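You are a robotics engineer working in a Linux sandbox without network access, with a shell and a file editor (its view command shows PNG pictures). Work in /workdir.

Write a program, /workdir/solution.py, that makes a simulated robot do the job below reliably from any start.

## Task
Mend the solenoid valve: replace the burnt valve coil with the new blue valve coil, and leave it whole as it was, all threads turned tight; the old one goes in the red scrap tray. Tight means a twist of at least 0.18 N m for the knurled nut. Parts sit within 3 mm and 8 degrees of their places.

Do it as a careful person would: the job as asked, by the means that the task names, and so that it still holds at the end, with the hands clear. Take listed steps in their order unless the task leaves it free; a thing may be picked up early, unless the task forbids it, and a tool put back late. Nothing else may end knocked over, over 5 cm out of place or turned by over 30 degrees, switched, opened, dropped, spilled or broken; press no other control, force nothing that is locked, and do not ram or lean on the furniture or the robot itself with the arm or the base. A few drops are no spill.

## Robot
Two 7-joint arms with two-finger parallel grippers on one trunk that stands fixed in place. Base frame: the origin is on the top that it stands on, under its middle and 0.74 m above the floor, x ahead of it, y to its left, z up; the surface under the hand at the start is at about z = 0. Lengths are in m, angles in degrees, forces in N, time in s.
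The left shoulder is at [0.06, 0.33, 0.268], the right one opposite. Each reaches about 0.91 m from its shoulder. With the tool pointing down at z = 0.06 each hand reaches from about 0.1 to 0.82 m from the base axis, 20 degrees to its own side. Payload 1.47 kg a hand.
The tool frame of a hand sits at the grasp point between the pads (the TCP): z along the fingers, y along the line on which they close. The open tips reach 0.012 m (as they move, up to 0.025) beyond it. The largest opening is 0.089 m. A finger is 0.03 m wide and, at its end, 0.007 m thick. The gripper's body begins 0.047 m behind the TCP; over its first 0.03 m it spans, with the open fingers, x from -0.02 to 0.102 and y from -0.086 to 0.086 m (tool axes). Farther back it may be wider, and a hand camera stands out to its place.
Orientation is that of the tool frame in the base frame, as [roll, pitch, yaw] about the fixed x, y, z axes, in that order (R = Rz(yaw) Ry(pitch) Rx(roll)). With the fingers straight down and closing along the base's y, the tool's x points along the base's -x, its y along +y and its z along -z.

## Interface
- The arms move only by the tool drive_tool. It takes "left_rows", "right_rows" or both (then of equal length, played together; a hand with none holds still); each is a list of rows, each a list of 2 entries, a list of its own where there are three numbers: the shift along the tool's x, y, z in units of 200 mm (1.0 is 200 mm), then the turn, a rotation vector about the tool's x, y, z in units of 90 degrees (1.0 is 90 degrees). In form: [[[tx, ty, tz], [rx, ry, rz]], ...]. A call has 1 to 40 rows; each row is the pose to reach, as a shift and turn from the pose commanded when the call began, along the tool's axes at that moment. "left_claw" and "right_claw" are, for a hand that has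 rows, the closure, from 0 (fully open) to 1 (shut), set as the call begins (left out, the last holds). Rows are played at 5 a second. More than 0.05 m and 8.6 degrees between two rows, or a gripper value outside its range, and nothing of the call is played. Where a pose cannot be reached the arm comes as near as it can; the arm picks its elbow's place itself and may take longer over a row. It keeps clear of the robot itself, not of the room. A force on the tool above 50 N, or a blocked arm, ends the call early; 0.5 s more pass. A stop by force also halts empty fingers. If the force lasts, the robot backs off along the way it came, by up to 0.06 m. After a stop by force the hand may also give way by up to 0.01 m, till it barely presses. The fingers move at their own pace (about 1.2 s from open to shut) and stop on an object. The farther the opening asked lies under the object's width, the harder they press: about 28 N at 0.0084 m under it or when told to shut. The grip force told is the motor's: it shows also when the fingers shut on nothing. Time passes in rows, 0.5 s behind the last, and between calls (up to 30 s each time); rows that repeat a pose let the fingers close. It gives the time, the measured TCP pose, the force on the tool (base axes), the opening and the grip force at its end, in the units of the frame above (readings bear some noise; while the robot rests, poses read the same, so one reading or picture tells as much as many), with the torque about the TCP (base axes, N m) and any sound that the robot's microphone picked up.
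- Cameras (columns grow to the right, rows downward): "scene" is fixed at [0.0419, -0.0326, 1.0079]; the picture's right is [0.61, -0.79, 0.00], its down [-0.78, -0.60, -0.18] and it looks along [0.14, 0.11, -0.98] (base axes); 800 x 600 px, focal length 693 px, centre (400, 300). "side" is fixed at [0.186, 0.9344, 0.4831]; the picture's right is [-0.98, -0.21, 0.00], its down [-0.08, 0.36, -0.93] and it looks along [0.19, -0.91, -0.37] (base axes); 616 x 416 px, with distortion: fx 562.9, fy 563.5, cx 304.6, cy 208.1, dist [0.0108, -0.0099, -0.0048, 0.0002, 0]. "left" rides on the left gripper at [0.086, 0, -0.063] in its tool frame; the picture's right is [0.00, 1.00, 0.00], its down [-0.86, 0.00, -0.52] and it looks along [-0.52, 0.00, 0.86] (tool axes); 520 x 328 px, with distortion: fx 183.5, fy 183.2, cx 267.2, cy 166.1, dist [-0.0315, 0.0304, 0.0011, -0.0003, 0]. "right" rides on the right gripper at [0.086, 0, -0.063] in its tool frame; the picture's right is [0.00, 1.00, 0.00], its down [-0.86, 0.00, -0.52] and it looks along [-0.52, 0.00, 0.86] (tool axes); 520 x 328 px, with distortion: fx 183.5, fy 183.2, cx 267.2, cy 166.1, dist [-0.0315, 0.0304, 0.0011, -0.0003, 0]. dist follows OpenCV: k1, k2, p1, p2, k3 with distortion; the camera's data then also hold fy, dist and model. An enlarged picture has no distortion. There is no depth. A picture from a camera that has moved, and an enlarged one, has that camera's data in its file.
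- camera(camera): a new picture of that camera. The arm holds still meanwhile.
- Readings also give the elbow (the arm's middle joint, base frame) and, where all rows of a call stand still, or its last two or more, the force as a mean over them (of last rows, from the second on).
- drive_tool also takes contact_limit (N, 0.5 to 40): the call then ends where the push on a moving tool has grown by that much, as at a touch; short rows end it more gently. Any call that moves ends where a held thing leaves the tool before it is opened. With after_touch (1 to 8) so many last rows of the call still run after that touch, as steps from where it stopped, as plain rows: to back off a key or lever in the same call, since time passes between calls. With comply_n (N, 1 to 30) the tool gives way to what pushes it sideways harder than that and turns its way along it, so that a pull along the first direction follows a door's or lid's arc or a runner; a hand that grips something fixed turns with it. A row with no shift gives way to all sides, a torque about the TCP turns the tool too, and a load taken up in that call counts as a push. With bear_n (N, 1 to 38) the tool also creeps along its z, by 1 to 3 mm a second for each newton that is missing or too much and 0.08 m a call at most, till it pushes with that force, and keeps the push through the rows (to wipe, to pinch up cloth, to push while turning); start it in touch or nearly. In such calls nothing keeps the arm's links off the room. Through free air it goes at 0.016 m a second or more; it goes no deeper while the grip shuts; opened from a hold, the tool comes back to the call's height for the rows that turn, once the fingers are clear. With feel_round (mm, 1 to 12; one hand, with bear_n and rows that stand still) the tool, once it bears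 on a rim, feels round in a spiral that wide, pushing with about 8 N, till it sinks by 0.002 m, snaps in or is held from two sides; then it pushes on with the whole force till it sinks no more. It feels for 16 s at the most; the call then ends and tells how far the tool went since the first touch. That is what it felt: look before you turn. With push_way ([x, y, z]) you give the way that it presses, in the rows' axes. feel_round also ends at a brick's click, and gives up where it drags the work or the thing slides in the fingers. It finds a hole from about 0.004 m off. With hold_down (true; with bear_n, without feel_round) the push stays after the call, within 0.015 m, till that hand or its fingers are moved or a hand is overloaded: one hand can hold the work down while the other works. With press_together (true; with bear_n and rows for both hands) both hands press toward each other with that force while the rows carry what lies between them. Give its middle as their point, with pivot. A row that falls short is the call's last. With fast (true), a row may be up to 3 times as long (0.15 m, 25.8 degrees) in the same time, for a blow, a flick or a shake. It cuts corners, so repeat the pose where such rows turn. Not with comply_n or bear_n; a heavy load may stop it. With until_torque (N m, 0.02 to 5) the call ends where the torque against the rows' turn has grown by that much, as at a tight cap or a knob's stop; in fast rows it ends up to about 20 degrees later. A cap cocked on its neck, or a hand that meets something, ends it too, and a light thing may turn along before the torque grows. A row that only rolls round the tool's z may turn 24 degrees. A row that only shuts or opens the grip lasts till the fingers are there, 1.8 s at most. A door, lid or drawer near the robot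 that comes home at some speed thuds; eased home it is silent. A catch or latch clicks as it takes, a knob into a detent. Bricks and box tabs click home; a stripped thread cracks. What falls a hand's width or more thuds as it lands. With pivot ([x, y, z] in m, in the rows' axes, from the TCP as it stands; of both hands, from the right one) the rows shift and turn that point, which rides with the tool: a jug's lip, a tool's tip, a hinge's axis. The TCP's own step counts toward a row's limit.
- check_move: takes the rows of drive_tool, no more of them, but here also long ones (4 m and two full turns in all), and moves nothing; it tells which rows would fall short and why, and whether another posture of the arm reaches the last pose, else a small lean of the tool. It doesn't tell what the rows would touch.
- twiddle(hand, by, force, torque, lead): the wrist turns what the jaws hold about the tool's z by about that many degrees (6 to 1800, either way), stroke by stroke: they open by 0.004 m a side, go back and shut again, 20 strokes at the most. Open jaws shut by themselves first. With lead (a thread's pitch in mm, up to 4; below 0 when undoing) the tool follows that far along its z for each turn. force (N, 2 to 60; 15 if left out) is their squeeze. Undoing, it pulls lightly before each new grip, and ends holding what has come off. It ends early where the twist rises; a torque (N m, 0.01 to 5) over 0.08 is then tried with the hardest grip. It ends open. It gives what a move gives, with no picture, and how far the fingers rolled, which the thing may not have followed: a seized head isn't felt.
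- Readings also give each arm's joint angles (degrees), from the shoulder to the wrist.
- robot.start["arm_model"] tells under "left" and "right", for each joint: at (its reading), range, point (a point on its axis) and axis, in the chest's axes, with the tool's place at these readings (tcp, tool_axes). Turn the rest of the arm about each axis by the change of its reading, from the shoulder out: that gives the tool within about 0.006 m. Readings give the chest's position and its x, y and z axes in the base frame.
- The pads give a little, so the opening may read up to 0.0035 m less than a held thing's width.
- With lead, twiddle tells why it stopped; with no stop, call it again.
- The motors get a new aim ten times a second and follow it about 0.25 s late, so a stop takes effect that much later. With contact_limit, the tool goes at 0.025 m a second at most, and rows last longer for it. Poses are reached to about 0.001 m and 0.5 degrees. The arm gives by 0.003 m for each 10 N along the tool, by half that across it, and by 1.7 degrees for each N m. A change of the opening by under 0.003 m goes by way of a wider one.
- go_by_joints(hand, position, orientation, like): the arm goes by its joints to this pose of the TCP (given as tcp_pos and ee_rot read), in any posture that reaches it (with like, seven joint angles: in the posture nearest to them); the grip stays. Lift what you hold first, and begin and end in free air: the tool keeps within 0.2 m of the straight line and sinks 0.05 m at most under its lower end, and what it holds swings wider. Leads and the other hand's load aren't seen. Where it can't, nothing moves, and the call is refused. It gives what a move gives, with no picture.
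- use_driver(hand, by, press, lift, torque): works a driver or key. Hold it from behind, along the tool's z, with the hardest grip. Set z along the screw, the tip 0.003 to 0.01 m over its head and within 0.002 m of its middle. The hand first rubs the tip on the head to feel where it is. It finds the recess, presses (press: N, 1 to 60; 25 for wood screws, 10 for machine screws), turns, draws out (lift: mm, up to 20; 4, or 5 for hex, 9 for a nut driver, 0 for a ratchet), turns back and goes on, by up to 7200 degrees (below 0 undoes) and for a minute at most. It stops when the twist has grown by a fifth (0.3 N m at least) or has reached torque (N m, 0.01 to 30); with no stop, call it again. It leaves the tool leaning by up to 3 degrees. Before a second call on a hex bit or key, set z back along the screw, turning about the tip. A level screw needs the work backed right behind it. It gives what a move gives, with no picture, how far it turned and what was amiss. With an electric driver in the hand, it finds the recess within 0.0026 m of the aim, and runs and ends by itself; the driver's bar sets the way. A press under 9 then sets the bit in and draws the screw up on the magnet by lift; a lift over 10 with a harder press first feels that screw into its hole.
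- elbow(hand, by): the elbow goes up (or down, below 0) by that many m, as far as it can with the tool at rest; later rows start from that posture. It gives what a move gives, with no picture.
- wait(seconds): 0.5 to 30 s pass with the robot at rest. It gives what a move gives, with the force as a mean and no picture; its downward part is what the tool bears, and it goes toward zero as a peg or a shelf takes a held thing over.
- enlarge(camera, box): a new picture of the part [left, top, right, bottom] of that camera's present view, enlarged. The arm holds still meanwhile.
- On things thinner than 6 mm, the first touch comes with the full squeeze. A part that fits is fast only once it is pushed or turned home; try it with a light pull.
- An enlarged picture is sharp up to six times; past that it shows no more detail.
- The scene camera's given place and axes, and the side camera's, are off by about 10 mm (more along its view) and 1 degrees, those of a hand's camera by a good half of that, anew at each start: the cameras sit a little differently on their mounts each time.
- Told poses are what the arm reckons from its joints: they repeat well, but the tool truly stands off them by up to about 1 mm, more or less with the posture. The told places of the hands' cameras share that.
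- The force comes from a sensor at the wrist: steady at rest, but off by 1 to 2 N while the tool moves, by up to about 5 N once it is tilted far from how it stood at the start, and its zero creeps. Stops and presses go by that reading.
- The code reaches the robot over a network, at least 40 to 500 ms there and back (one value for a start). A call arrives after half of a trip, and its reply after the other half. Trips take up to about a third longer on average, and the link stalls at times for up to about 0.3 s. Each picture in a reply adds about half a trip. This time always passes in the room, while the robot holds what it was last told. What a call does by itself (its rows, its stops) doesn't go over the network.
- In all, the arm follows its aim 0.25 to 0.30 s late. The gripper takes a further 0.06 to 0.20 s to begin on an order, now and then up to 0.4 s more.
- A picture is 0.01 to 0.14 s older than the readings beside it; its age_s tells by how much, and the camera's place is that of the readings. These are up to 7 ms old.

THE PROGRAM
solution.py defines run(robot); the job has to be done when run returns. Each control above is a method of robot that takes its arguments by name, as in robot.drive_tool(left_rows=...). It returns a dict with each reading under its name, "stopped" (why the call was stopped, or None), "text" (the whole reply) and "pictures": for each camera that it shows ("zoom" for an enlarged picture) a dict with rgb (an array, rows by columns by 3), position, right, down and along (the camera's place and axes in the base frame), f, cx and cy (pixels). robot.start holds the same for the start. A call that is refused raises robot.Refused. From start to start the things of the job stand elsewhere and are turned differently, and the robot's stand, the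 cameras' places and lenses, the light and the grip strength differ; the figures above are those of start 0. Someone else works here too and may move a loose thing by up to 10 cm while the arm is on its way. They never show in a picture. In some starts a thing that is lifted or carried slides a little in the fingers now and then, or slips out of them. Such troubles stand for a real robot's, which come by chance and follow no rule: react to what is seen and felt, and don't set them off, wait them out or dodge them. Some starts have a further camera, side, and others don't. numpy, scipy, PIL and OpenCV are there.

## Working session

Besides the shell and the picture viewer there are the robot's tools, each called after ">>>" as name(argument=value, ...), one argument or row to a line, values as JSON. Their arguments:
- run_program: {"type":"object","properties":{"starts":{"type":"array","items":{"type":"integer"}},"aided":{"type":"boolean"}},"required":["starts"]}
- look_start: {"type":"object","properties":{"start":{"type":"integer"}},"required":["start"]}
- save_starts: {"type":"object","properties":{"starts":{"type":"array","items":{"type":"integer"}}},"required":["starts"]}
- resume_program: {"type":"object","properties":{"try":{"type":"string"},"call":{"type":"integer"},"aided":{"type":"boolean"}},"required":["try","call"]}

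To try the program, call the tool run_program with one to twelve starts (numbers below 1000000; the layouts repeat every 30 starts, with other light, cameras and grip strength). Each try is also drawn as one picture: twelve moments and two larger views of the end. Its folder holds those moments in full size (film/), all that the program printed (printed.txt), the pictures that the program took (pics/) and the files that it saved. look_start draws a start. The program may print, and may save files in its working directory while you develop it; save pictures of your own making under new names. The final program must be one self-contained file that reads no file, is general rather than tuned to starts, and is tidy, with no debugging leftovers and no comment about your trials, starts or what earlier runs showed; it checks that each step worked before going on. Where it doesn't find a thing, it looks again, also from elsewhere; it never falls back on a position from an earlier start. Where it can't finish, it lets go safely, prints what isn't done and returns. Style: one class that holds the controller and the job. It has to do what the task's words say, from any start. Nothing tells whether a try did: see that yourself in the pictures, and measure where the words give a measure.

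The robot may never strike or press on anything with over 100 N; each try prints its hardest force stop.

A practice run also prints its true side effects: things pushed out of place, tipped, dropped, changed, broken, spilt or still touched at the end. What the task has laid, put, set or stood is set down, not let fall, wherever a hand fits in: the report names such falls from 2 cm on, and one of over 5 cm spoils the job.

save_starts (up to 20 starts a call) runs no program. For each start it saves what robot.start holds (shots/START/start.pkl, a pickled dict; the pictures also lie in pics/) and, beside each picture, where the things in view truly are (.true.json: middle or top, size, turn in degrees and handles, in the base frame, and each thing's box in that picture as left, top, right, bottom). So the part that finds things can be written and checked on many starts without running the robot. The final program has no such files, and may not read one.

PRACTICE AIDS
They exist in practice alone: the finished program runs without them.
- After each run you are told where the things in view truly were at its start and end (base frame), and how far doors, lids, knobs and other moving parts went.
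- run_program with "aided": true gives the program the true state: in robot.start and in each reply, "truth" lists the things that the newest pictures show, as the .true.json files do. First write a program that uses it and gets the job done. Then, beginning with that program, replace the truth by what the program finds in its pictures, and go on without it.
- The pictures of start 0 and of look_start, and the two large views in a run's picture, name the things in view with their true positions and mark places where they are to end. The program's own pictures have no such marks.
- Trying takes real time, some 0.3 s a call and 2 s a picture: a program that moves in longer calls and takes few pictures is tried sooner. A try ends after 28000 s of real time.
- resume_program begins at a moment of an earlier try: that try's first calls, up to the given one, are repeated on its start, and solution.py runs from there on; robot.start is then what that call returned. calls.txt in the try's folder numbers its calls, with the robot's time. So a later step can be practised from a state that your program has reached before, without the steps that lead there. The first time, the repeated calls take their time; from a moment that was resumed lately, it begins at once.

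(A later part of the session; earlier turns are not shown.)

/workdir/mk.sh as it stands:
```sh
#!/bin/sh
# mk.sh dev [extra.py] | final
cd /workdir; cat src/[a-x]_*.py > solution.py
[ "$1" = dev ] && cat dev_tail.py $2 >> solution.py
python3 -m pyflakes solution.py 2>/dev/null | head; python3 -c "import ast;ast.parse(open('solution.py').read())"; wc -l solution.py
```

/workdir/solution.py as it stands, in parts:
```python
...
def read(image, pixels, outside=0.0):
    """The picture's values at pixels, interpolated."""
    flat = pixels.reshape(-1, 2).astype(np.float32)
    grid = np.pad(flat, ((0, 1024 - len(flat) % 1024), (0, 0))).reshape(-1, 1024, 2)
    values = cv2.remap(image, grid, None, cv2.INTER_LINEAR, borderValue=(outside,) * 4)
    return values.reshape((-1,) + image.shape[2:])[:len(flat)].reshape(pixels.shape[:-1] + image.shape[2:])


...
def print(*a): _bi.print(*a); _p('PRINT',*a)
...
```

```bash
cd /workdir && cp -r src src_bak4 && ./mk.sh final && awk 'length>120{print FILENAME": "FNR}' solution.py; python3 - <<'E'
import ast,re
s=open('/workdir/solution.py').read(); t=ast.parse(s)
names=[n.name for n in ast.walk(t) if isinstance(n,ast.FunctionDef)]+[x.id for n in t.body if isinstance(n,ast.Assign) for x in n.targets if isinstance(x,ast.Name)]
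print([n for n in names if len(re.findall(r'\b'+n+r'\b',s))<2])
print(re.findall(r'.*(?:truth|open\(|pickle|start \d|trial|debug).*',s))
E
cat src/a_shapes.py src/d_arms.py
```

```text
1678 solution.py
['run', '__init__']
[]
"""Mend the solenoid valve: change its burnt coil for the blue one and tighten the nut.

Things are found by fitting small solid models to the pictures. The same models keep the
arms clear of them. Poses are 4 x 4 matrices in the base frame, lengths are in metres and
angles in degrees, unless a name or docstring says otherwise.
"""
import itertools
from types import SimpleNamespace

import cv2
import numpy as np
from scipy import ndimage
from scipy.spatial.transform import Rotation

MM = 0.001
UP = np.array([0.0, 0.0, 1.0])


# ---------------------------------------------------------------- geometry

def shift(x=0.0, y=0.0, z=0.0):
    pose = np.eye(4)
    pose[:3, 3] = x, y, z
    return pose


def turn(x=0.0, y=0.0, z=0.0):
    """The pose of a rotation vector."""
    pose = np.eye(4)
    pose[:3, :3] = cv2.Rodrigues(np.radians([x, y, z]))[0]
    return pose


def inverse(pose):
    return np.linalg.inv(pose)


def apply(pose, points):
    return points @ pose[:3, :3].T + pose[:3, 3]


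def unit(vectors):
    return vectors / (np.linalg.norm(vectors, axis=-1, keepdims=True) + 1e-12)


def wrap(angle):
    return (angle + 180.0) % 360.0 - 180.0


def heading(vector):
    return np.degrees(np.arctan2(vector[1], vector[0]))


def lean(pose):
    """The angle between a pose's z axis and the vertical."""
    return np.degrees(np.arccos(np.clip(pose[2, 2], -1.0, 1.0)))


def rotation_vector(pose):
    return Rotation.from_matrix(pose[:3, :3]).as_rotvec(degrees=True)


def apart(a, b):
    return np.linalg.norm(a[:3, 3] - b[:3, 3])


def alike(a, b):
    return apart(a, b) < 0.015 and np.linalg.norm(rotation_vector(inverse(a) @ b)) < 18


def about(pose, rotation):
    """The pose turned about its own origin by a rotation given in base axes."""
    turned = rotation @ pose
    turned[:3, 3] = pose[:3, 3]
    return turned


def upright(pose):
    """The pose turned by the least angle that brings its z axis up."""
    return about(pose, turn(*unit(np.cross(pose[:3, 2], UP + [1e-6, 0, 0])) * lean(pose)))


# ---------------------------------------------------------------- models of the things

def prism(outline, low, high, side, ends=None, at=None, solid=True):
    """A convex prism, in mm, with the colours of its side and of its two ends."""
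    at = np.eye(4) if at is None else at
    count = len(outline)
    foot, top = (apply(at, np.c_[outline, np.full(count, z)]) * MM for z in (low, high))
    way = np.roll(foot, -1, axis=0) - foot
    normals = np.vstack([unit(np.cross(way, at[:3, 2])), at[:3, 2], -at[:3, 2]])
    offsets = (normals * np.vstack([foot, top[0], foot[0]])).sum(axis=1)
    return SimpleNamespace(foot=foot, top=top, normals=normals, offsets=offsets, solid=solid,
                           colours=[side] * count + [side if ends is None else ends] * 2)


def block(x0, x1, y0, y1, *rest, **options):
    return prism([(x0, y0), (x1, y0), (x1, y1), (x0, y1)], *rest, **options)


def rod(radius, *rest, sides=48, **options):
    angles = np.arange(sides) * 2 * np.pi / sides
    return prism(radius * np.c_[np.cos(angles), np.sin(angles)], *rest, **options)


def mark(x, y, z, radius, flip=0, sides=16):
    """A round mark on a face, such as a screw's head or the mouth of a bore."""
    return rod(radius, -0.01, 0, "", "steel", sides=sides, at=shift(x, y, z) @ turn(x=flip), solid=False)


def apron(half_x, half_y, width):
    """The strips of bare mat round a rectangular foot."""
    return [block(-x, x, y + 2, y + width, -0.1, 0, "", "green", at=turn(z=90 * k), solid=False)
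            for k, (x, y) in enumerate([(half_x, half_y), (half_y, half_x)] * 2)]


def faces(part):
    """Each face of a prism: its number, its corners counter-clockwise and its neighbours."""
    count = len(part.foot)
    for i in range(count):
        j = (i + 1) % count
        corners = [part.foot[i], part.foot[j], part.top[j], part.top[i]]
        yield i, np.array(corners), [count + 1, j, count, (i - 1) % count]
    yield count, part.top, range(count)
    yield count + 1, part.foot[::-1], [(count - 2 - i) % count for i in range(count)]


def model(parts, spacing):
    """Prisms with sample points, about so many mm apart, along their edges and on their faces."""
    edges, patches = [], []
    for part in parts:
        size = np.ptp(np.vstack([part.foot, part.top]), axis=0).max()
        for number, corners, neighbours in faces(part):
            colour, normal = part.colours[number], part.normals[number]
            if not colour:
                continue
            sides = np.roll(corners, -1, axis=0) - corners
            counts = np.ceil(np.linalg.norm(sides, axis=1) / (spacing * MM)).astype(int)
            steps = [(np.arange(n) + 0.5) / n for n in counts]
            for corner, side, along, other in zip(corners, sides, steps, neighbours):
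                crease = colour == "steel" and part.normals[other] @ normal < 0.1
                border = part.colours[other] != colour or crease
                edges += [(corner + s * side, unit(side), normal, part.normals[other], border, size, colour)
                          for s in along if colour != "green"]
            if colour == "cap":
                middle = corners.mean(axis=0)
                patches += [(0.7 * corner + 0.3 * middle, np.cross(corner - middle, side) / 2, colour)
                            for corner, side in zip(corners, sides) if len(corners) > 4]
            elif len(corners) == 4 and (part.solid or normal[2] > 0):
                area = np.linalg.norm(np.cross(sides[0], sides[1])) / counts[0] / counts[1]
                patches += [(corners[0] + s * sides[0] + t * sides[1], area * normal, colour)
                            for s in steps[0] for t in steps[1]]
    return SimpleNamespace(solids=[part for part in parts if part.solid],
                           edges=columns(edges, "point tangent normal beyond border size colour"),
                           patches=columns(patches, "point area colour"))


def columns(rows, names):
    return SimpleNamespace(**{name: np.array(column) for name, column in zip(names.split(), zip(*rows))})


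def barrel(colour):
    """A coil without its connector: the coloured wrap, the end caps and the bore."""
    return [rod(19.8, -17.9, 17.9, colour, ""), rod(19.2, -19, 19, "cap"),
            mark(0, 0, 19.05, 7.5, sides=32), mark(0, 0, -19.05, 7.5, flip=180, sides=32)]


def connector():
    """A coil's connector: toward -y from the coil's middle, with the pins in its lower half."""
    pins = [block(x - 0.4, x + 0.4, -27.6, -22.9, -7.1, -1.2, "steel") for x in (-6, 0, 6)]
    return [block(-10.6, 10.6, -22.9, -15, -11.2, 10.1, "steel"), *pins]


def valve():
    corners = list(itertools.product((-1, 1), repeat=2))
    return model([block(-70, 70, -50, 50, 7.2, 11.2, "slate"),
                  block(-69, 69, -49, 49, 0, 8, ""),
                  block(-24.3, 24.3, -17.75, 17.75, 11, 44.5, "brass"),
                  block(-22, 22, -22, 22, 42, 47, ""),
                  rod(15, -40.4, 40.4, "brass", sides=6, at=shift(z=26.7) @ turn(y=90)),
                  rod(13, 46, 50, "", "steel", sides=6),
                  rod(7, 49, 88, "steel", sides=24),
                  rod(4.65, 86, 97.8, "steel", sides=24),
                  *(mark(59 * x, 39 * y, 13, 2.65) for x, y in corners),
                  *(mark(17.2 * x, 17.3 * y, 48, 2.35) for x, y in corners),
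                  *apron(70, 50, 14)], 6)


def tray():
    walls = [block(-65, 65, 61, 65, 0, 30, "red", at=turn(z=90 * k)) for k in range(4)]
    return model([block(-61, 61, -61, 61, 0, 4, "", "red"), *walls, *apron(65, 65, 20)], 16)


def leaflet():
    across = turn(z=90) @ turn(x=90)
    sheet = prism([(-96, 0), (-94, 0), (43, 264), (41, 265)], -210, 210, "paper", "", at=across)
    stand = prism([(-90, 0), (97, 0), (43, 260)], -210, 210, "", at=across)
    drawings = {"dark": [(30, 174, 12, 116), (-160, -40, 20, 50), (-185, -85, 148, 172)],
                "brass": [(60, 144, 48, 80), (-135, -65, 42, 76), (-165, -105, 168, 198)]}
    printed = [block(*box, 0, 0.1, "", colour, at=shift(y=-96) @ turn(x=62.6), solid=False)
               for colour, boxes in drawings.items() for box in boxes]
    return model([sheet, stand, *printed, *apron(210, 96, 50)[1:]], 20)


MODELS = {
    "valve": valve(),
    "tray": tray(),
    "leaflet": leaflet(),
    "board": model([block(-50, 50, -50, 50, 0, 10, "wood")], 12),
    "new coil": model(barrel("blue") + connector(), 3),
    "old coil": model(barrel("brown") + connector(), 3),
    "nut": model([rod(13.55, -3.5, 7.5, "steel", sides=32), rod(9, -7.5, -3.5, "", "steel", sides=24),
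                  mark(0, 0, 7.55, 5.25), mark(0, 0, -7.55, 5.25, flip=180)], 4),
}
BARRELS = {"new coil": model(barrel("blue"), 3), "old coil": model(barrel("brown"), 3), "nut": MODELS["nut"]}
CONNECTOR = model(connector(), 2)


def fingers(gap):
    """The two fingers as solids in the tool frame."""
    half, tip = gap / 2 / MM, finger_reach(gap) / MM
    return [part for at in (np.eye(4), turn(z=180))
            for part in (block(-15, 15, half, half + 7, tip - 45, tip, "", at=at),
                         block(-10, 10, half + 3, half + 15, tip - 80, tip - 7, "", at=at))]


def finger_reach(gap):
    """How far the finger tips stand beyond the TCP at an opening."""
    return np.interp(gap, [0.0, 0.028, 0.05, 0.07, 0.089], [0.022, 0.025, 0.0245, 0.02, 0.012])


def clearance(solids, pose, points):
    """How far, at the least, each point is from solids at a pose; below 0 inside them."""
    local = apply(inverse(pose), points)
    return np.min([(local @ s.normals.T - s.offsets).max(axis=-1) for s in solids], axis=0)


def crosses(solids, pose, starts, ends):
    """Which of the straight stretches pass through solids at a pose."""
    starts, ends = apply(inverse(pose), starts), apply(inverse(pose), ends)
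    hit = np.zeros(len(starts), bool)
    for s in solids:
        rate = (ends - starts) @ s.normals.T + 1e-12
        when = (s.offsets - 0.2 * MM - starts @ s.normals.T) / rate
        enters = np.where(rate < 0, when, 0.0).max(axis=1)
        hit |= np.maximum(enters, 0.0) < np.minimum(np.where(rate > 0, when, 1.0).min(axis=1), 1.0)
    return hit



# ---------------------------------------------------------------- the arms

SIDES = {"left": 1, "right": -1}
LENS = np.array([0.086, 0.0, -0.063])
MAST = np.array([(0.05, 0, 0.08, 0.045), (0, 0, 0.04, 0.06), *((0, 0, z, 0.03) for z in np.arange(0.12, 0.7, 0.05))])


def hanging(point, yaw, pitch=0.0):
    """A tool pose that points down, with the hand's camera toward yaw and raised by pitch."""
    return shift(*point) @ turn(z=yaw) @ turn(x=180) @ turn(y=pitch)


def make_arm(start, hand):
    told, chest = start["arm_model"][hand], np.array(start["chest position"])
    tool = shift(*chest + told["tcp"])
    tool[:3, :3] = Rotation.from_matrix(np.transpose(told["tool_axes"])).as_matrix()
    return SimpleNamespace(side=SIDES[hand], rest=np.array(told["at"]), limits=np.transpose(told["range"]),
                           points=chest + told["point"], axes=unit(np.array(told["axis"])), tool=tool)


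def forward(arm, angles):
    """The tool's pose and each joint's point and axis, for seven joint angles."""
    pose, points, axes = np.eye(4), [], []
    for point, axis, angle in zip(arm.points, arm.axes, angles - arm.rest):
        points.append(apply(pose, point))
        axes.append(pose[:3, :3] @ axis)
        step = turn(*axis * angle)
        step[:3, 3] = point - step[:3, :3] @ point
        pose = pose @ step
    return pose @ arm.tool, np.array(points), np.array(axes)


def slack(arm, angles):
    """How far each joint is from the nearer end of its range."""
    return np.minimum(angles - arm.limits[0], arm.limits[1] - angles)


def posture(arm, tool):
    """The joint angles that reach a pose with the elbow up, or None."""
    bearing = heading(apply(tool, np.array([0, 0, -0.247])) - arm.points[0])
    yaw = heading(upright(tool @ turn(x=180))[:3, 0])
    angles = np.array([-arm.side * bearing, -10, 0, 135, 0, 55, arm.side * wrap(yaw - bearing)])
    for _ in range(20):
        pose, points, axes = forward(arm, angles)
        error = np.r_[tool[:3, 3] - pose[:3, 3], 0.3 * np.radians(rotation_vector(tool @ inverse(pose)))]
        if np.linalg.norm(error) < 0.5 * MM:
            angles[6] = wrap(angles[6])
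            return angles if slack(arm, angles).min() > 1 else None
        rates = np.c_[np.cross(axes, pose[:3, 3] - points), 0.3 * axes].T * [1, 1, 0, 1, 1, 1, 1]
        change = rates.T @ np.linalg.solve(rates @ rates.T + 1e-4 * np.eye(6), error)
        angles = angles + np.degrees(change * min(1.0, 0.5 / np.abs(change).max()))
    return None


def finger_balls(gap):
    """Balls round the fingers and their links, as rows of x, y, z and radius in the tool frame."""
    half, tip = gap / 2 / MM, finger_reach(gap) / MM
    one = [(x, half + 3.5, tip - back, 4.5) for x in (-11, -4, 4, 11) for back in (3.5, 13)]
    one += [(0, half + 7, tip - 24, 12), (0, half + 10, tip - 45, 16)]
    return np.vstack([one, np.multiply(one, [1, -1, 1, 1])]) * MM


def hand_balls(gap):
    """Balls round the gripper's body, the box on its back, its camera and the wrist."""
    one = [(0, gap / 4 / MM + 48, -55, 20), (0, 25, -80, 34), (0, 15, -115, 50), (-40, 18, -93, 23)]
    middle = [(86, 0, -66, 26), (55, 0, -90, 22), (0, 0, -165, 55), (0, 0, -210, 58), (0, 0, -250, 62)]
    return np.vstack([one, np.multiply(one, [1, -1, 1, 1]), middle]) * MM


def placed(pose, balls):
    return np.c_[apply(pose, balls[:, :3]), balls[:, 3]]


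def arm_balls(arm, angles, gap):
    """An arm's tool pose, and balls round its parts: from the column to the elbow, forearm, hand and fingers."""
    tool, points, axes = forward(arm, angles)
    column = np.linspace([*points[0, :2], 0.03, 0.06], [*points[0], 0.075], 5)
    shoulder = [[*points[0] + side * axes[1], 0.06] for side in (-0.075, 0.075)]
    upper = np.linspace([*points[0], 0.085], [*points[2], 0.075], 6)
    return SimpleNamespace(tool=tool, upper=np.vstack([column, shoulder, upper]),
                           fore=np.linspace([*points[3], 0.095], [*points[4], 0.065], 6),
                           hand=placed(tool, hand_balls(gap)), fingers=placed(tool, finger_balls(gap)))


def between(some, others):
    """The least distance between two sets of balls."""
    return (np.linalg.norm(some[:, None, :3] - others[:, :3], axis=2) - some[:, 3:] - others[:, 3]).min()
```

>>> run_program(
  starts=[150,151,152,153,155,157,161,164,170,174,176,178],
)

```text
start 150: the program ran to its end; ended at 667 s after 238 calls; force stops 0; side effects: none; picture: runs/029_start150/film.png
truly, at the start (base frame, m): solenoid valve middle [0.186, 0.078, 0.049], turned -105.0 degrees; blue valve coil middle [0.311, 0.31, 0.018], turned 108.0 degrees; knurled nut middle [0.186, 0.078, 0.095], turned -105.0 degrees; burnt valve coil middle [0.182, 0.079, 0.069], turned -105.0 degrees; red scrap tray top [0.241, -0.117, 0.004], turned 95.0 degrees; valve leaflet middle [0.539, 0.079, 0.133], turned -82.0 degrees; red scrap tray middle [0.241, -0.117, 0.015], turned -85.0 degrees; spares board middle [0.233, 0.286, 0.005], turned -74.0 degrees
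truly, at the end (base frame, m): solenoid valve middle [0.186, 0.079, 0.049], turned -105.0 degrees; blue valve coil middle [0.183, 0.08, 0.069], turned -105.0 degrees; knurled nut middle [0.186, 0.079, 0.095], turned -170.0 degrees; burnt valve coil middle [0.236, -0.114, 0.023], turned -119.0 degrees; red scrap tray top [0.241, -0.117, 0.004], turned 95.0 degrees; spares board middle [0.233, 0.286, 0.005], turned -74.0 degrees
The valve is mended.

start 151: the program ran to its end; ended at 634 s after 231 calls; force stops 0; side effects: none; picture: runs/029_start151/film.png
truly, at the start (base frame, m): solenoid valve middle [0.153, 0.032, 0.049], turned -82.0 degrees; blue valve coil middle [0.228, 0.295, 0.019], turned -84.0 degrees; knurled nut middle [0.153, 0.032, 0.095], turned -82.0 degrees; burnt valve coil middle [0.149, 0.031, 0.069], turned -82.0 degrees; red scrap tray top [0.159, -0.143, 0.004], turned 83.0 degrees; valve leaflet middle [0.458, 0.087, 0.133], turned -87.0 degrees; spares board middle [0.174, 0.232, 0.005], turned -102.0 degrees; red scrap tray middle [0.159, -0.143, 0.015], turned -97.0 degrees
truly, at the end (base frame, m): solenoid valve middle [0.151, 0.033, 0.049], turned -82.0 degrees; blue valve coil middle [0.148, 0.032, 0.069], turned -83.0 degrees; knurled nut middle [0.151, 0.033, 0.095], turned 164.0 degrees; burnt valve coil middle [0.154, -0.141, 0.023], turned -120.0 degrees; red scrap tray top [0.159, -0.143, 0.004], turned 83.0 degrees
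The valve is mended.

start 152: the program ran to its end; ended at 658 s after 215 calls; force stops 0; side effects: none; picture: runs/029_start152/film.png
truly, at the start (base frame, m): solenoid valve middle [0.191, 0.162, 0.049], turned -101.0 degrees; blue valve coil middle [0.221, 0.331, 0.024], turned 13.0 degrees; knurled nut middle [0.191, 0.162, 0.095], turned -101.0 degrees; burnt valve coil middle [0.188, 0.163, 0.069], turned -101.0 degrees; red scrap tray top [0.175, -0.06, 0.004], turned 76.0 degrees; valve leaflet middle [0.463, 0.313, 0.133], turned -84.0 degrees; red scrap tray middle [0.175, -0.06, 0.015], turned -104.0 degrees; spares board middle [0.195, 0.392, 0.005], turned -80.0 degrees
truly, at the end (base frame, m): solenoid valve middle [0.192, 0.164, 0.049], turned -102.0 degrees; blue valve coil middle [0.189, 0.165, 0.069], turned -102.0 degrees; knurled nut middle [0.192, 0.164, 0.095], turned 121.0 degrees; burnt valve coil middle [0.171, -0.058, 0.023], turned -120.0 degrees; red scrap tray top [0.175, -0.06, 0.004], turned 76.0 degrees; valve leaflet middle [0.463, 0.313, 0.133], turned -84.0 degrees; spares board middle [0.195, 0.392, 0.005], turned -80.0 degrees
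The valve is mended.

start 153: the program ran to its end; ended at 619 s after 216 calls; force stops 0; side effects: none; picture: runs/029_start153/film.png
truly, at the start (base frame, m): solenoid valve middle [0.389, 0.174, 0.049], turned -82.0 degrees; blue valve coil middle [0.385, 0.451, 0.019], turned 75.0 degrees; knurled nut middle [0.389, 0.174, 0.095], turned -82.0 degrees; burnt valve coil middle [0.385, 0.173, 0.069], turned -82.0 degrees; red scrap tray top [0.344, -0.053, 0.004], turned 111.0 degrees; spares board middle [0.302, 0.423, 0.005], turned -99.0 degrees; valve leaflet middle [0.588, 0.204, 0.133], turned -86.0 degrees; red scrap tray middle [0.344, -0.053, 0.015], turned -69.0 degrees
truly, at the end (base frame, m): solenoid valve middle [0.389, 0.174, 0.049], turned -82.0 degrees; blue valve coil middle [0.385, 0.173, 0.069], turned -82.0 degrees; knurled nut middle [0.389, 0.174, 0.095], turned -108.0 degrees; burnt valve coil middle [0.339, -0.053, 0.023], turned -90.0 degrees; red scrap tray top [0.344, -0.053, 0.004], turned 111.0 degrees; spares board middle [0.302, 0.423, 0.005], turned -99.0 degrees; red scrap tray middle [0.344, -0.053, 0.015], turned -69.0 degrees; valve leaflet middle [0.588, 0.204, 0.133], turned -86.0 degrees
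The valve is mended.

start 155: the program ran to its end; ended at 765 s after 238 calls; force stops 0; side effects: none; picture: runs/029_start155/film.png
truly, at the start (base frame, m): solenoid valve middle [0.34, 0.129, 0.049], turned -96.0 degrees; blue valve coil middle [0.225, 0.037, 0.019], turned -167.0 degrees; knurled nut middle [0.34, 0.129, 0.095], turned -96.0 degrees; burnt valve coil middle [0.336, 0.129, 0.069], turned -96.0 degrees; red scrap tray top [0.276, -0.147, 0.004], turned 73.0 degrees; valve leaflet middle [0.548, 0.145, 0.133], turned -95.0 degrees; red scrap tray middle [0.276, -0.147, 0.015], turned -107.0 degrees; spares board middle [0.268, 0.313, 0.005], turned -83.0 degrees
truly, at the end (base frame, m): solenoid valve middle [0.339, 0.129, 0.049], turned -96.0 degrees; blue valve coil middle [0.336, 0.129, 0.069], turned -96.0 degrees; knurled nut middle [0.339, 0.129, 0.095], turned -130.0 degrees; burnt valve coil middle [0.266, -0.148, 0.023], turned -90.0 degrees; red scrap tray top [0.276, -0.147, 0.004], turned 73.0 degrees; spares board middle [0.268, 0.313, 0.005], turned -83.0 degrees; red scrap tray middle [0.276, -0.147, 0.015], turned -107.0 degrees
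fit_nut: the nut isn't in the fingers
The valve is mended.

start 157: the program ran to its end; ended at 678 s after 222 calls; force stops 0; side effects: none; picture: runs/029_start157/film.png
truly, at the start (base frame, m): solenoid valve middle [0.24, 0.195, 0.049], turned -117.0 degrees; blue valve coil middle [0.359, 0.441, 0.024], turned 152.0 degrees; knurled nut middle [0.24, 0.195, 0.095], turned -117.0 degrees; burnt valve coil middle [0.236, 0.196, 0.069], turned -117.0 degrees; red scrap tray top [0.259, -0.017, 0.004], turned 121.0 degrees; valve leaflet middle [0.558, 0.313, 0.133], turned -76.0 degrees; spares board middle [0.307, 0.379, 0.005], turned -88.0 degrees; red scrap tray middle [0.259, -0.017, 0.015], turned -59.0 degrees
truly, at the end (base frame, m): solenoid valve middle [0.239, 0.196, 0.049], turned -117.0 degrees; blue valve coil middle [0.236, 0.197, 0.069], turned -118.0 degrees; knurled nut middle [0.239, 0.196, 0.095], turned -101.0 degrees; burnt valve coil middle [0.25, -0.012, 0.023], turned -120.0 degrees; red scrap tray top [0.259, -0.017, 0.004], turned 121.0 degrees; spares board middle [0.307, 0.379, 0.005], turned -88.0 degrees; valve leaflet middle [0.558, 0.313, 0.133], turned -76.0 degrees
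The valve is mended.

start 161: the program ran to its end; ended at 704 s after 214 calls; force stops 0; side effects: none; picture: runs/029_start161/film.png
truly, at the start (base frame, m): solenoid valve middle [0.158, 0.04, 0.049], turned -114.0 degrees; blue valve coil middle [0.229, 0.215, 0.019], turned 71.0 degrees; knurled nut middle [0.158, 0.04, 0.095], turned -114.0 degrees; burnt valve coil middle [0.155, 0.042, 0.069], turned -114.0 degrees; red scrap tray top [0.281, -0.19, 0.004], turned 64.0 degrees; valve leaflet middle [0.59, 0.146, 0.133], turned -97.0 degrees; spares board middle [0.305, 0.199, 0.005], turned -96.0 degrees; red scrap tray middle [0.281, -0.19, 0.015], turned -116.0 degrees
truly, at the end (base frame, m): solenoid valve middle [0.157, 0.041, 0.049], turned -114.0 degrees; blue valve coil middle [0.154, 0.043, 0.069], turned -114.0 degrees; knurled nut middle [0.157, 0.041, 0.095], turned 145.0 degrees; burnt valve coil middle [0.277, -0.188, 0.023], turned -120.0 degrees; red scrap tray top [0.281, -0.19, 0.004], turned 64.0 degrees; spares board middle [0.305, 0.199, 0.005], turned -96.0 degrees; red scrap tray middle [0.281, -0.19, 0.015], turned -116.0 degrees
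The valve is mended.

start 164: the program ran to its end; ended at 634 s after 220 calls; force stops 0; side effects: none; picture: runs/029_start164/film.png
truly, at the start (base frame, m): solenoid valve middle [0.317, 0.029, 0.049], turned -120.0 degrees; blue valve coil middle [0.309, 0.253, 0.024], turned -26.0 degrees; knurled nut middle [0.317, 0.029, 0.095], turned -120.0 degrees; burnt valve coil middle [0.313, 0.031, 0.069], turned -120.0 degrees; red scrap tray top [0.246, -0.215, 0.004], turned 106.0 degrees; valve leaflet middle [0.521, -0.056, 0.133], turned -91.0 degrees; red scrap tray middle [0.246, -0.215, 0.015], turned -74.0 degrees; spares board middle [0.227, 0.236, 0.005], turned -112.0 degrees
truly, at the end (base frame, m): solenoid valve middle [0.316, 0.029, 0.049], turned -120.0 degrees; blue valve coil middle [0.313, 0.032, 0.069], turned -120.0 degrees; knurled nut middle [0.316, 0.029, 0.095], turned 34.0 degrees; burnt valve coil middle [0.245, -0.21, 0.023], turned -120.0 degrees; red scrap tray top [0.246, -0.215, 0.004], turned 106.0 degrees; spares board middle [0.227, 0.236, 0.005], turned -112.0 degrees; red scrap tray middle [0.246, -0.215, 0.015], turned -74.0 degrees
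The valve is mended.

start 170: the program ran to its end; ended at 656 s after 212 calls; force stops 0; side effects: none; picture: runs/029_start170/film.png
truly, at the start (base frame, m): solenoid valve middle [0.287, -0.017, 0.049], turned -93.0 degrees; blue valve coil middle [0.262, 0.225, 0.024], turned 154.0 degrees; knurled nut middle [0.287, -0.017, 0.095], turned -93.0 degrees; burnt valve coil middle [0.283, -0.017, 0.069], turned -93.0 degrees; red scrap tray top [0.338, -0.233, 0.004], turned 73.0 degrees; spares board middle [0.276, 0.158, 0.005], turned -90.0 degrees; valve leaflet middle [0.56, -0.027, 0.133], turned -91.0 degrees; red scrap tray middle [0.338, -0.233, 0.015], turned -107.0 degrees
truly, at the end (base frame, m): solenoid valve middle [0.286, -0.016, 0.049], turned -93.0 degrees; blue valve coil middle [0.282, -0.016, 0.069], turned -93.0 degrees; knurled nut middle [0.286, -0.016, 0.095], turned 22.0 degrees; burnt valve coil middle [0.338, -0.24, 0.023], turned -90.0 degrees; red scrap tray top [0.338, -0.233, 0.004], turned 73.0 degrees; red scrap tray middle [0.338, -0.233, 0.015], turned -107.0 degrees
The valve is mended.

start 174: the program ran to its end; ended at 682 s after 244 calls; force stops 0; side effects: none; picture: runs/029_start174/film.png
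truly, at the start (base frame, m): solenoid valve middle [0.294, 0.053, 0.049], turned -126.0 degrees; blue valve coil middle [0.272, 0.197, 0.019], turned 177.0 degrees; knurled nut middle [0.294, 0.053, 0.095], turned -126.0 degrees; burnt valve coil middle [0.291, 0.056, 0.069], turned -126.0 degrees; red scrap tray top [0.253, -0.153, 0.004], turned 112.0 degrees; valve leaflet middle [0.499, 0.057, 0.133], turned -93.0 degrees; spares board middle [0.232, 0.318, 0.005], turned -112.0 degrees; red scrap tray middle [0.253, -0.153, 0.015], turned -68.0 degrees
truly, at the end (base frame, m): solenoid valve middle [0.294, 0.053, 0.049], turned -126.0 degrees; blue valve coil middle [0.291, 0.055, 0.069], turned -126.0 degrees; knurled nut middle [0.294, 0.053, 0.095], turned -7.0 degrees; burnt valve coil middle [0.25, -0.151, 0.023], turned -120.0 degrees; red scrap tray top [0.253, -0.153, 0.004], turned 112.0 degrees; spares board middle [0.232, 0.318, 0.005], turned -112.0 degrees; red scrap tray middle [0.253, -0.153, 0.015], turned -68.0 degrees
The valve is mended.

start 176: the program ran to its end; ended at 745 s after 264 calls; force stops 0; side effects: none; picture: runs/029_start176/film.png
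truly, at the start (base frame, m): solenoid valve middle [0.174, -0.199, 0.049], turned -30.0 degrees; blue valve coil middle [0.307, 0.13, 0.024], turned 71.0 degrees; knurled nut middle [0.174, -0.199, 0.095], turned -30.0 degrees; burnt valve coil middle [0.173, -0.202, 0.069], turned -30.0 degrees; red scrap tray top [0.357, -0.4, 0.004], turned 86.0 degrees; red scrap tray middle [0.357, -0.4, 0.015], turned -94.0 degrees; valve leaflet middle [0.595, -0.217, 0.133], turned -91.0 degrees; spares board middle [0.334, 0.059, 0.005], turned -94.0 degrees
truly, at the end (base frame, m): solenoid valve middle [0.175, -0.2, 0.049], turned -30.0 degrees; blue valve coil middle [0.173, -0.203, 0.069], turned -32.0 degrees; knurled nut middle [0.175, -0.2, 0.095], turned -57.0 degrees; burnt valve coil middle [0.355, -0.404, 0.023], turned -32.0 degrees; red scrap tray top [0.357, -0.4, 0.004], turned 86.0 degrees; red scrap tray middle [0.357, -0.4, 0.015], turned -94.0 degrees; valve leaflet middle [0.595, -0.217, 0.133], turned -91.0 degrees
The valve is mended.

start 178: the program ran to its end; ended at 618 s after 215 calls; force stops 0; side effects: none; picture: runs/029_start178/film.png
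truly, at the start (base frame, m): solenoid valve middle [0.236, 0.061, 0.049], turned -84.0 degrees; blue valve coil middle [0.297, 0.239, 0.024], turned -64.0 degrees; knurled nut middle [0.236, 0.061, 0.095], turned -84.0 degrees; burnt valve coil middle [0.232, 0.061, 0.069], turned -84.0 degrees; red scrap tray top [0.373, -0.182, 0.004], turned 112.0 degrees; red scrap tray middle [0.373, -0.182, 0.015], turned -68.0 degrees; spares board middle [0.363, 0.28, 0.005], turned -56.0 degrees; valve leaflet middle [0.582, 0.155, 0.133], turned -86.0 degrees
truly, at the end (base frame, m): solenoid valve middle [0.235, 0.062, 0.049], turned -84.0 degrees; blue valve coil middle [0.231, 0.062, 0.069], turned -86.0 degrees; knurled nut middle [0.235, 0.062, 0.095], turned -136.0 degrees; burnt valve coil middle [0.373, -0.186, 0.023], turned -90.0 degrees; red scrap tray top [0.373, -0.182, 0.004], turned 112.0 degrees; spares board middle [0.363, 0.28, 0.005], turned -56.0 degrees; red scrap tray middle [0.373, -0.182, 0.015], turned -68.0 degrees
The valve is mended.
```

View /workdir/runs/029_start155/film.png

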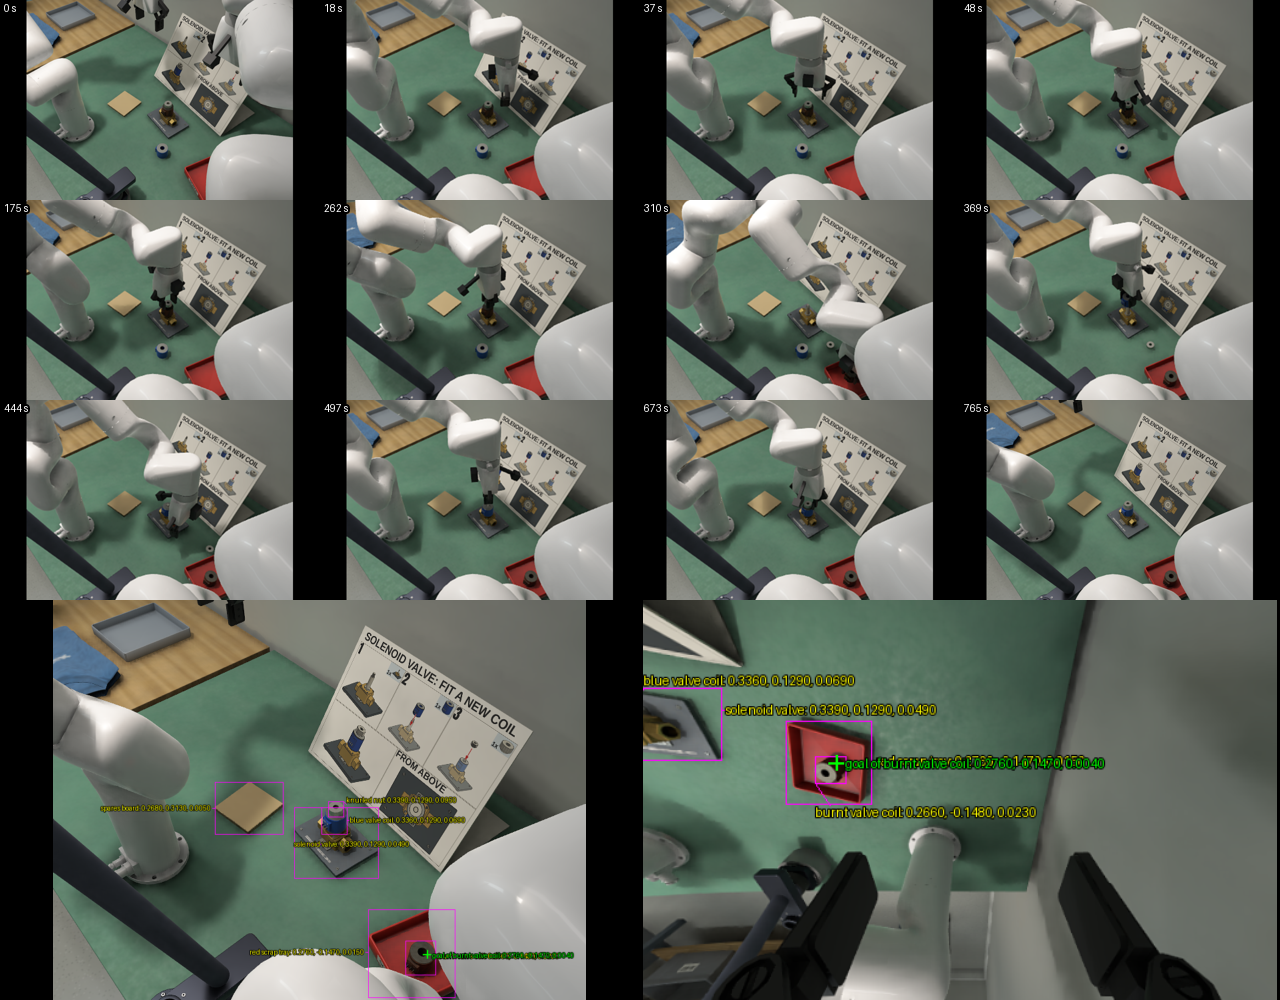

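```bash
cd /workdir && cp solution.py solution_ok2.py && df -h . | tail -1 && ls runs/029_start155
```

```text
/dev/vda        252G  9.2G   72G  12% /
calls.txt
film
film.png
pics
printed.txt
solution.py
```

>>> run_program(
  starts=[154,156,158,159,160,162,163,165,166,167,168,169],
)

```text
start 154: the program ran to its end; ended at 677 s after 232 calls; force stops 0; side effects: none; picture: runs/030_start154/film.png
truly, at the start (base frame, m): solenoid valve middle [0.208, 0.044, 0.049], turned -104.0 degrees; blue valve coil middle [0.286, 0.185, 0.019], turned -38.0 degrees; knurled nut middle [0.208, 0.044, 0.095], turned -104.0 degrees; burnt valve coil middle [0.205, 0.045, 0.069], turned -104.0 degrees; red scrap tray top [0.244, -0.143, 0.004], turned 92.0 degrees; valve leaflet middle [0.502, -0.014, 0.133], turned -107.0 degrees; red scrap tray middle [0.244, -0.143, 0.015], turned -88.0 degrees; spares board middle [0.261, 0.324, 0.005], turned -93.0 degrees
truly, at the end (base frame, m): solenoid valve middle [0.208, 0.046, 0.049], turned -104.0 degrees; blue valve coil middle [0.204, 0.047, 0.069], turned -104.0 degrees; knurled nut middle [0.208, 0.046, 0.095], turned 20.0 degrees; burnt valve coil middle [0.245, -0.144, 0.023], turned -117.0 degrees; red scrap tray top [0.244, -0.143, 0.004], turned 92.0 degrees; spares board middle [0.261, 0.324, 0.005], turned -93.0 degrees; red scrap tray middle [0.244, -0.143, 0.015], turned -88.0 degrees
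fit_new_coil: the new coil isn't in the fingers
The valve is mended.

start 156: the program ran to its end; ended at 641 s after 213 calls; force stops 0; side effects: none; picture: runs/030_start156/film.png
truly, at the start (base frame, m): solenoid valve middle [0.34, 0.192, 0.049], turned -112.0 degrees; blue valve coil middle [0.185, 0.157, 0.019], turned 48.0 degrees; knurled nut middle [0.34, 0.192, 0.095], turned -112.0 degrees; burnt valve coil middle [0.337, 0.193, 0.069], turned -112.0 degrees; red scrap tray top [0.256, -0.05, 0.004], turned 58.0 degrees; valve leaflet middle [0.562, 0.093, 0.133], turned -89.0 degrees; spares board middle [0.262, 0.409, 0.005], turned -107.0 degrees; red scrap tray middle [0.256, -0.05, 0.015], turned -122.0 degrees
truly, at the end (base frame, m): solenoid valve middle [0.339, 0.192, 0.049], turned -112.0 degrees; blue valve coil middle [0.336, 0.193, 0.069], turned -112.0 degrees; knurled nut middle [0.339, 0.192, 0.095], turned -26.0 degrees; burnt valve coil middle [0.254, -0.049, 0.023], turned -120.0 degrees; red scrap tray top [0.256, -0.05, 0.004], turned 58.0 degrees; spares board middle [0.262, 0.409, 0.005], turned -107.0 degrees
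The valve is mended.

start 158: the program ran to its end; ended at 672 s after 240 calls; force stops 0; side effects: none; picture: runs/030_start158/film.png
truly, at the start (base frame, m): solenoid valve middle [0.314, -0.052, 0.049], turned -84.0 degrees; blue valve coil middle [0.243, 0.28, 0.024], turned -131.0 degrees; knurled nut middle [0.314, -0.052, 0.095], turned -84.0 degrees; burnt valve coil middle [0.31, -0.053, 0.069], turned -84.0 degrees; red scrap tray top [0.314, -0.231, 0.004], turned 71.0 degrees; valve leaflet middle [0.539, -0.066, 0.133], turned -95.0 degrees; red scrap tray middle [0.314, -0.231, 0.015], turned -109.0 degrees; spares board middle [0.221, 0.212, 0.005], turned -89.0 degrees
truly, at the end (base frame, m): solenoid valve middle [0.314, -0.052, 0.049], turned -84.0 degrees; blue valve coil middle [0.311, -0.052, 0.069], turned -84.0 degrees; knurled nut middle [0.314, -0.052, 0.095], turned 26.0 degrees; burnt valve coil middle [0.309, -0.231, 0.023], turned -89.0 degrees; red scrap tray top [0.314, -0.231, 0.004], turned 71.0 degrees; red scrap tray middle [0.314, -0.231, 0.015], turned -109.0 degrees; spares board middle [0.221, 0.212, 0.005], turned -89.0 degrees
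fit_nut: the nut isn't in the fingers
The valve is mended.

start 159: the program ran to its end; ended at 788 s after 375 calls; force stops 0; side effects: none; picture: runs/030_start159/film.png
truly, at the start (base frame, m): solenoid valve middle [0.244, 0.196, 0.049], turned -107.0 degrees; blue valve coil middle [0.209, 0.403, 0.029], turned -175.0 degrees; knurled nut middle [0.244, 0.196, 0.095], turned -107.0 degrees; burnt valve coil middle [0.24, 0.197, 0.069], turned -107.0 degrees; red scrap tray top [0.225, -0.053, 0.004], turned 107.0 degrees; spares board middle [0.267, 0.387, 0.005], turned -66.0 degrees; valve leaflet middle [0.508, 0.246, 0.133], turned -92.0 degrees; red scrap tray middle [0.225, -0.053, 0.015], turned -73.0 degrees
truly, at the end (base frame, m): solenoid valve middle [0.247, 0.2, 0.049], turned -109.0 degrees; blue valve coil middle [0.244, 0.201, 0.069], turned -109.0 degrees; knurled nut middle [0.247, 0.2, 0.095], turned -107.0 degrees; burnt valve coil middle [0.224, -0.047, 0.023], turned -119.0 degrees; red scrap tray top [0.225, -0.054, 0.004], turned 107.0 degrees; spares board middle [0.267, 0.387, 0.005], turned -66.0 degrees; valve leaflet middle [0.508, 0.246, 0.133], turned -92.0 degrees; red scrap tray middle [0.225, -0.054, 0.015], turned -73.0 degrees
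fit_new_coil: the new coil doesn't go down the stem
fit_nut: the nut isn't in the fingers
The valve is mended.

start 160: the program ran to its end; ended at 738 s after 238 calls; force stops 0; side effects: none; picture: runs/030_start160/film.png
truly, at the start (base frame, m): solenoid valve middle [0.185, 0.099, 0.049], turned -120.0 degrees; blue valve coil middle [0.343, 0.134, 0.019], turned 167.0 degrees; knurled nut middle [0.185, 0.099, 0.095], turned -120.0 degrees; burnt valve coil middle [0.182, 0.101, 0.069], turned -120.0 degrees; red scrap tray top [0.272, -0.109, 0.004], turned 102.0 degrees; valve leaflet middle [0.563, -0.01, 0.133], turned -82.0 degrees; spares board middle [0.257, 0.29, 0.005], turned -86.0 degrees; red scrap tray middle [0.272, -0.109, 0.015], turned -78.0 degrees
truly, at the end (base frame, m): solenoid valve middle [0.185, 0.1, 0.049], turned -120.0 degrees; blue valve coil middle [0.182, 0.102, 0.069], turned -120.0 degrees; knurled nut middle [0.185, 0.1, 0.095], turned -174.0 degrees; burnt valve coil middle [0.266, -0.111, 0.023], turned -120.0 degrees; red scrap tray top [0.272, -0.109, 0.004], turned 102.0 degrees; spares board middle [0.257, 0.29, 0.005], turned -86.0 degrees
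fit_nut: the nut has moved
The valve is mended.

start 162: the program ran to its end; ended at 700 s after 232 calls; force stops 0; side effects: none; picture: runs/030_start162/film.png
truly, at the start (base frame, m): solenoid valve middle [0.191, 0.077, 0.049], turned -45.0 degrees; blue valve coil middle [0.217, 0.262, 0.029], turned 6.0 degrees; knurled nut middle [0.191, 0.077, 0.095], turned -45.0 degrees; burnt valve coil middle [0.189, 0.074, 0.069], turned -45.0 degrees; red scrap tray top [0.236, -0.108, 0.004], turned 79.0 degrees; valve leaflet middle [0.513, -0.066, 0.133], turned -84.0 degrees; red scrap tray middle [0.236, -0.108, 0.015], turned -101.0 degrees; spares board middle [0.255, 0.25, 0.005], turned -115.0 degrees
truly, at the end (base frame, m): solenoid valve middle [0.191, 0.078, 0.049], turned -46.0 degrees; blue valve coil middle [0.188, 0.076, 0.069], turned -46.0 degrees; knurled nut middle [0.191, 0.078, 0.095], turned -123.0 degrees; burnt valve coil middle [0.236, -0.105, 0.023], turned -60.0 degrees; red scrap tray top [0.236, -0.108, 0.004], turned 79.0 degrees; spares board middle [0.255, 0.25, 0.005], turned -115.0 degrees
The valve is mended.

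start 163: the program ran to its end; ended at 671 s after 211 calls; force stops 0; side effects: none; picture: runs/030_start163/film.png
truly, at the start (base frame, m): solenoid valve middle [0.368, 0.041, 0.049], turned -72.0 degrees; blue valve coil middle [0.205, 0.134, 0.019], turned 21.0 degrees; knurled nut middle [0.368, 0.041, 0.095], turned -72.0 degrees; burnt valve coil middle [0.364, 0.04, 0.069], turned -72.0 degrees; red scrap tray top [0.279, -0.2, 0.004], turned 64.0 degrees; valve leaflet middle [0.578, 0.11, 0.133], turned -90.0 degrees; red scrap tray middle [0.279, -0.2, 0.015], turned -116.0 degrees; spares board middle [0.316, 0.228, 0.005], turned -84.0 degrees
truly, at the end (base frame, m): solenoid valve middle [0.367, 0.041, 0.049], turned -72.0 degrees; blue valve coil middle [0.364, 0.04, 0.069], turned -72.0 degrees; knurled nut middle [0.367, 0.041, 0.095], turned 30.0 degrees; burnt valve coil middle [0.274, -0.205, 0.023], turned -89.0 degrees; red scrap tray top [0.279, -0.2, 0.004], turned 64.0 degrees; spares board middle [0.316, 0.228, 0.005], turned -84.0 degrees; red scrap tray middle [0.279, -0.2, 0.015], turned -116.0 degrees
The valve is mended.

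start 165: the program ran to its end; ended at 647 s after 226 calls; force stops 0; side effects: none; picture: runs/030_start165/film.png
truly, at the start (base frame, m): solenoid valve middle [0.269, 0.13, 0.049], turned -93.0 degrees; blue valve coil middle [0.226, 0.004, 0.019], turned 20.0 degrees; knurled nut middle [0.269, 0.13, 0.095], turned -93.0 degrees; burnt valve coil middle [0.265, 0.13, 0.069], turned -93.0 degrees; red scrap tray top [0.283, -0.131, 0.004], turned 83.0 degrees; valve leaflet middle [0.547, 0.18, 0.133], turned -90.0 degrees; red scrap tray middle [0.283, -0.131, 0.015], turned -97.0 degrees; spares board middle [0.222, 0.305, 0.005], turned -61.0 degrees
truly, at the end (base frame, m): solenoid valve middle [0.269, 0.131, 0.049], turned -93.0 degrees; blue valve coil middle [0.265, 0.131, 0.069], turned -94.0 degrees; knurled nut middle [0.269, 0.131, 0.095], turned 49.0 degrees; burnt valve coil middle [0.278, -0.132, 0.023], turned -86.0 degrees; red scrap tray top [0.283, -0.131, 0.004], turned 83.0 degrees; spares board middle [0.222, 0.305, 0.005], turned -61.0 degrees; valve leaflet middle [0.547, 0.18, 0.133], turned -90.0 degrees; red scrap tray middle [0.283, -0.131, 0.015], turned -97.0 degrees
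The valve is mended.

start 166: the program ran to its end; ended at 805 s after 292 calls; force stops 0; side effects: none; picture: runs/030_start166/film.png
truly, at the start (base frame, m): solenoid valve middle [0.263, 0.195, 0.049], turned -89.0 degrees; blue valve coil middle [0.234, 0.476, 0.019], turned 142.0 degrees; knurled nut middle [0.263, 0.195, 0.095], turned -89.0 degrees; burnt valve coil middle [0.26, 0.195, 0.069], turned -89.0 degrees; red scrap tray top [0.232, -0.045, 0.004], turned 97.0 degrees; valve leaflet middle [0.51, 0.32, 0.133], turned -84.0 degrees; red scrap tray middle [0.232, -0.045, 0.015], turned -83.0 degrees; spares board middle [0.257, 0.357, 0.005], turned -115.0 degrees
truly, at the end (base frame, m): solenoid valve middle [0.262, 0.196, 0.049], turned -89.0 degrees; blue valve coil middle [0.258, 0.196, 0.069], turned -90.0 degrees; knurled nut middle [0.262, 0.196, 0.095], turned -158.0 degrees; burnt valve coil middle [0.228, -0.046, 0.023], turned -90.0 degrees; red scrap tray top [0.232, -0.045, 0.004], turned 97.0 degrees; valve leaflet middle [0.51, 0.32, 0.133], turned -84.0 degrees; spares board middle [0.257, 0.357, 0.005], turned -115.0 degrees
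scrap_old_coil: the old coil isn't in the fingers
fit_new_coil: the new coil has moved
The valve is mended.

start 167: the program ran to its end; ended at 679 s after 263 calls; force stops 0; side effects: none; picture: runs/030_start167/film.png
truly, at the start (base frame, m): solenoid valve middle [0.273, 0.066, 0.049], turned -68.0 degrees; blue valve coil middle [0.207, 0.221, 0.019], turned -170.0 degrees; knurled nut middle [0.273, 0.066, 0.095], turned -68.0 degrees; burnt valve coil middle [0.27, 0.064, 0.069], turned -68.0 degrees; red scrap tray top [0.3, -0.167, 0.004], turned 103.0 degrees; valve leaflet middle [0.599, 0.053, 0.133], turned -89.0 degrees; red scrap tray middle [0.3, -0.167, 0.015], turned -77.0 degrees; spares board middle [0.328, 0.265, 0.005], turned -124.0 degrees
truly, at the end (base frame, m): solenoid valve middle [0.272, 0.067, 0.049], turned -68.0 degrees; blue valve coil middle [0.269, 0.066, 0.069], turned -68.0 degrees; knurled nut middle [0.272, 0.067, 0.095], turned -122.0 degrees; burnt valve coil middle [0.296, -0.166, 0.023], turned -85.0 degrees; red scrap tray top [0.3, -0.167, 0.004], turned 103.0 degrees; spares board middle [0.328, 0.265, 0.005], turned -124.0 degrees
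take_nut_off: the nut isn't in the fingers
The valve is mended.

start 168: the program ran to its end; ended at 665 s after 237 calls; force stops 0; side effects: none; picture: runs/030_start168/film.png
truly, at the start (base frame, m): solenoid valve middle [0.229, 0.134, 0.049], turned -79.0 degrees; blue valve coil middle [0.11, 0.22, 0.019], turned -2.0 degrees; knurled nut middle [0.229, 0.134, 0.095], turned -79.0 degrees; burnt valve coil middle [0.226, 0.134, 0.069], turned -79.0 degrees; red scrap tray top [0.265, -0.112, 0.004], turned 104.0 degrees; valve leaflet middle [0.501, 0.114, 0.133], turned -89.0 degrees; spares board middle [0.213, 0.302, 0.005], turned -107.0 degrees; red scrap tray middle [0.265, -0.112, 0.015], turned -76.0 degrees
truly, at the end (base frame, m): solenoid valve middle [0.229, 0.136, 0.049], turned -79.0 degrees; blue valve coil middle [0.226, 0.135, 0.069], turned -79.0 degrees; knurled nut middle [0.229, 0.136, 0.095], turned 131.0 degrees; burnt valve coil middle [0.26, -0.113, 0.023], turned -90.0 degrees; red scrap tray top [0.265, -0.112, 0.004], turned 104.0 degrees; spares board middle [0.213, 0.302, 0.005], turned -107.0 degrees; red scrap tray middle [0.265, -0.112, 0.015], turned -76.0 degrees
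The valve is mended.

start 169: the program ran to its end; ended at 734 s after 245 calls; force stops 0; side effects: none; picture: runs/030_start169/film.png
truly, at the start (base frame, m): solenoid valve middle [0.283, 0.164, 0.049], turned -121.0 degrees; blue valve coil middle [0.371, 0.367, 0.019], turned -59.0 degrees; knurled nut middle [0.283, 0.164, 0.095], turned -121.0 degrees; burnt valve coil middle [0.279, 0.166, 0.069], turned -121.0 degrees; red scrap tray top [0.255, -0.024, 0.004], turned 85.0 degrees; valve leaflet middle [0.554, 0.085, 0.133], turned -83.0 degrees; spares board middle [0.322, 0.426, 0.005], turned -117.0 degrees; red scrap tray middle [0.255, -0.024, 0.015], turned -95.0 degrees
truly, at the end (base frame, m): solenoid valve middle [0.282, 0.164, 0.049], turned -121.0 degrees; blue valve coil middle [0.279, 0.166, 0.069], turned -121.0 degrees; knurled nut middle [0.282, 0.164, 0.095], turned -119.0 degrees; burnt valve coil middle [0.253, -0.023, 0.023], turned -120.0 degrees; red scrap tray top [0.255, -0.024, 0.004], turned 85.0 degrees; spares board middle [0.322, 0.426, 0.005], turned -117.0 degrees
fit_nut: the nut isn't in the fingers
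The valve is mended.
```

```bash
cd /workdir && ./mk.sh dev
```

```text
1752 solution.py
```

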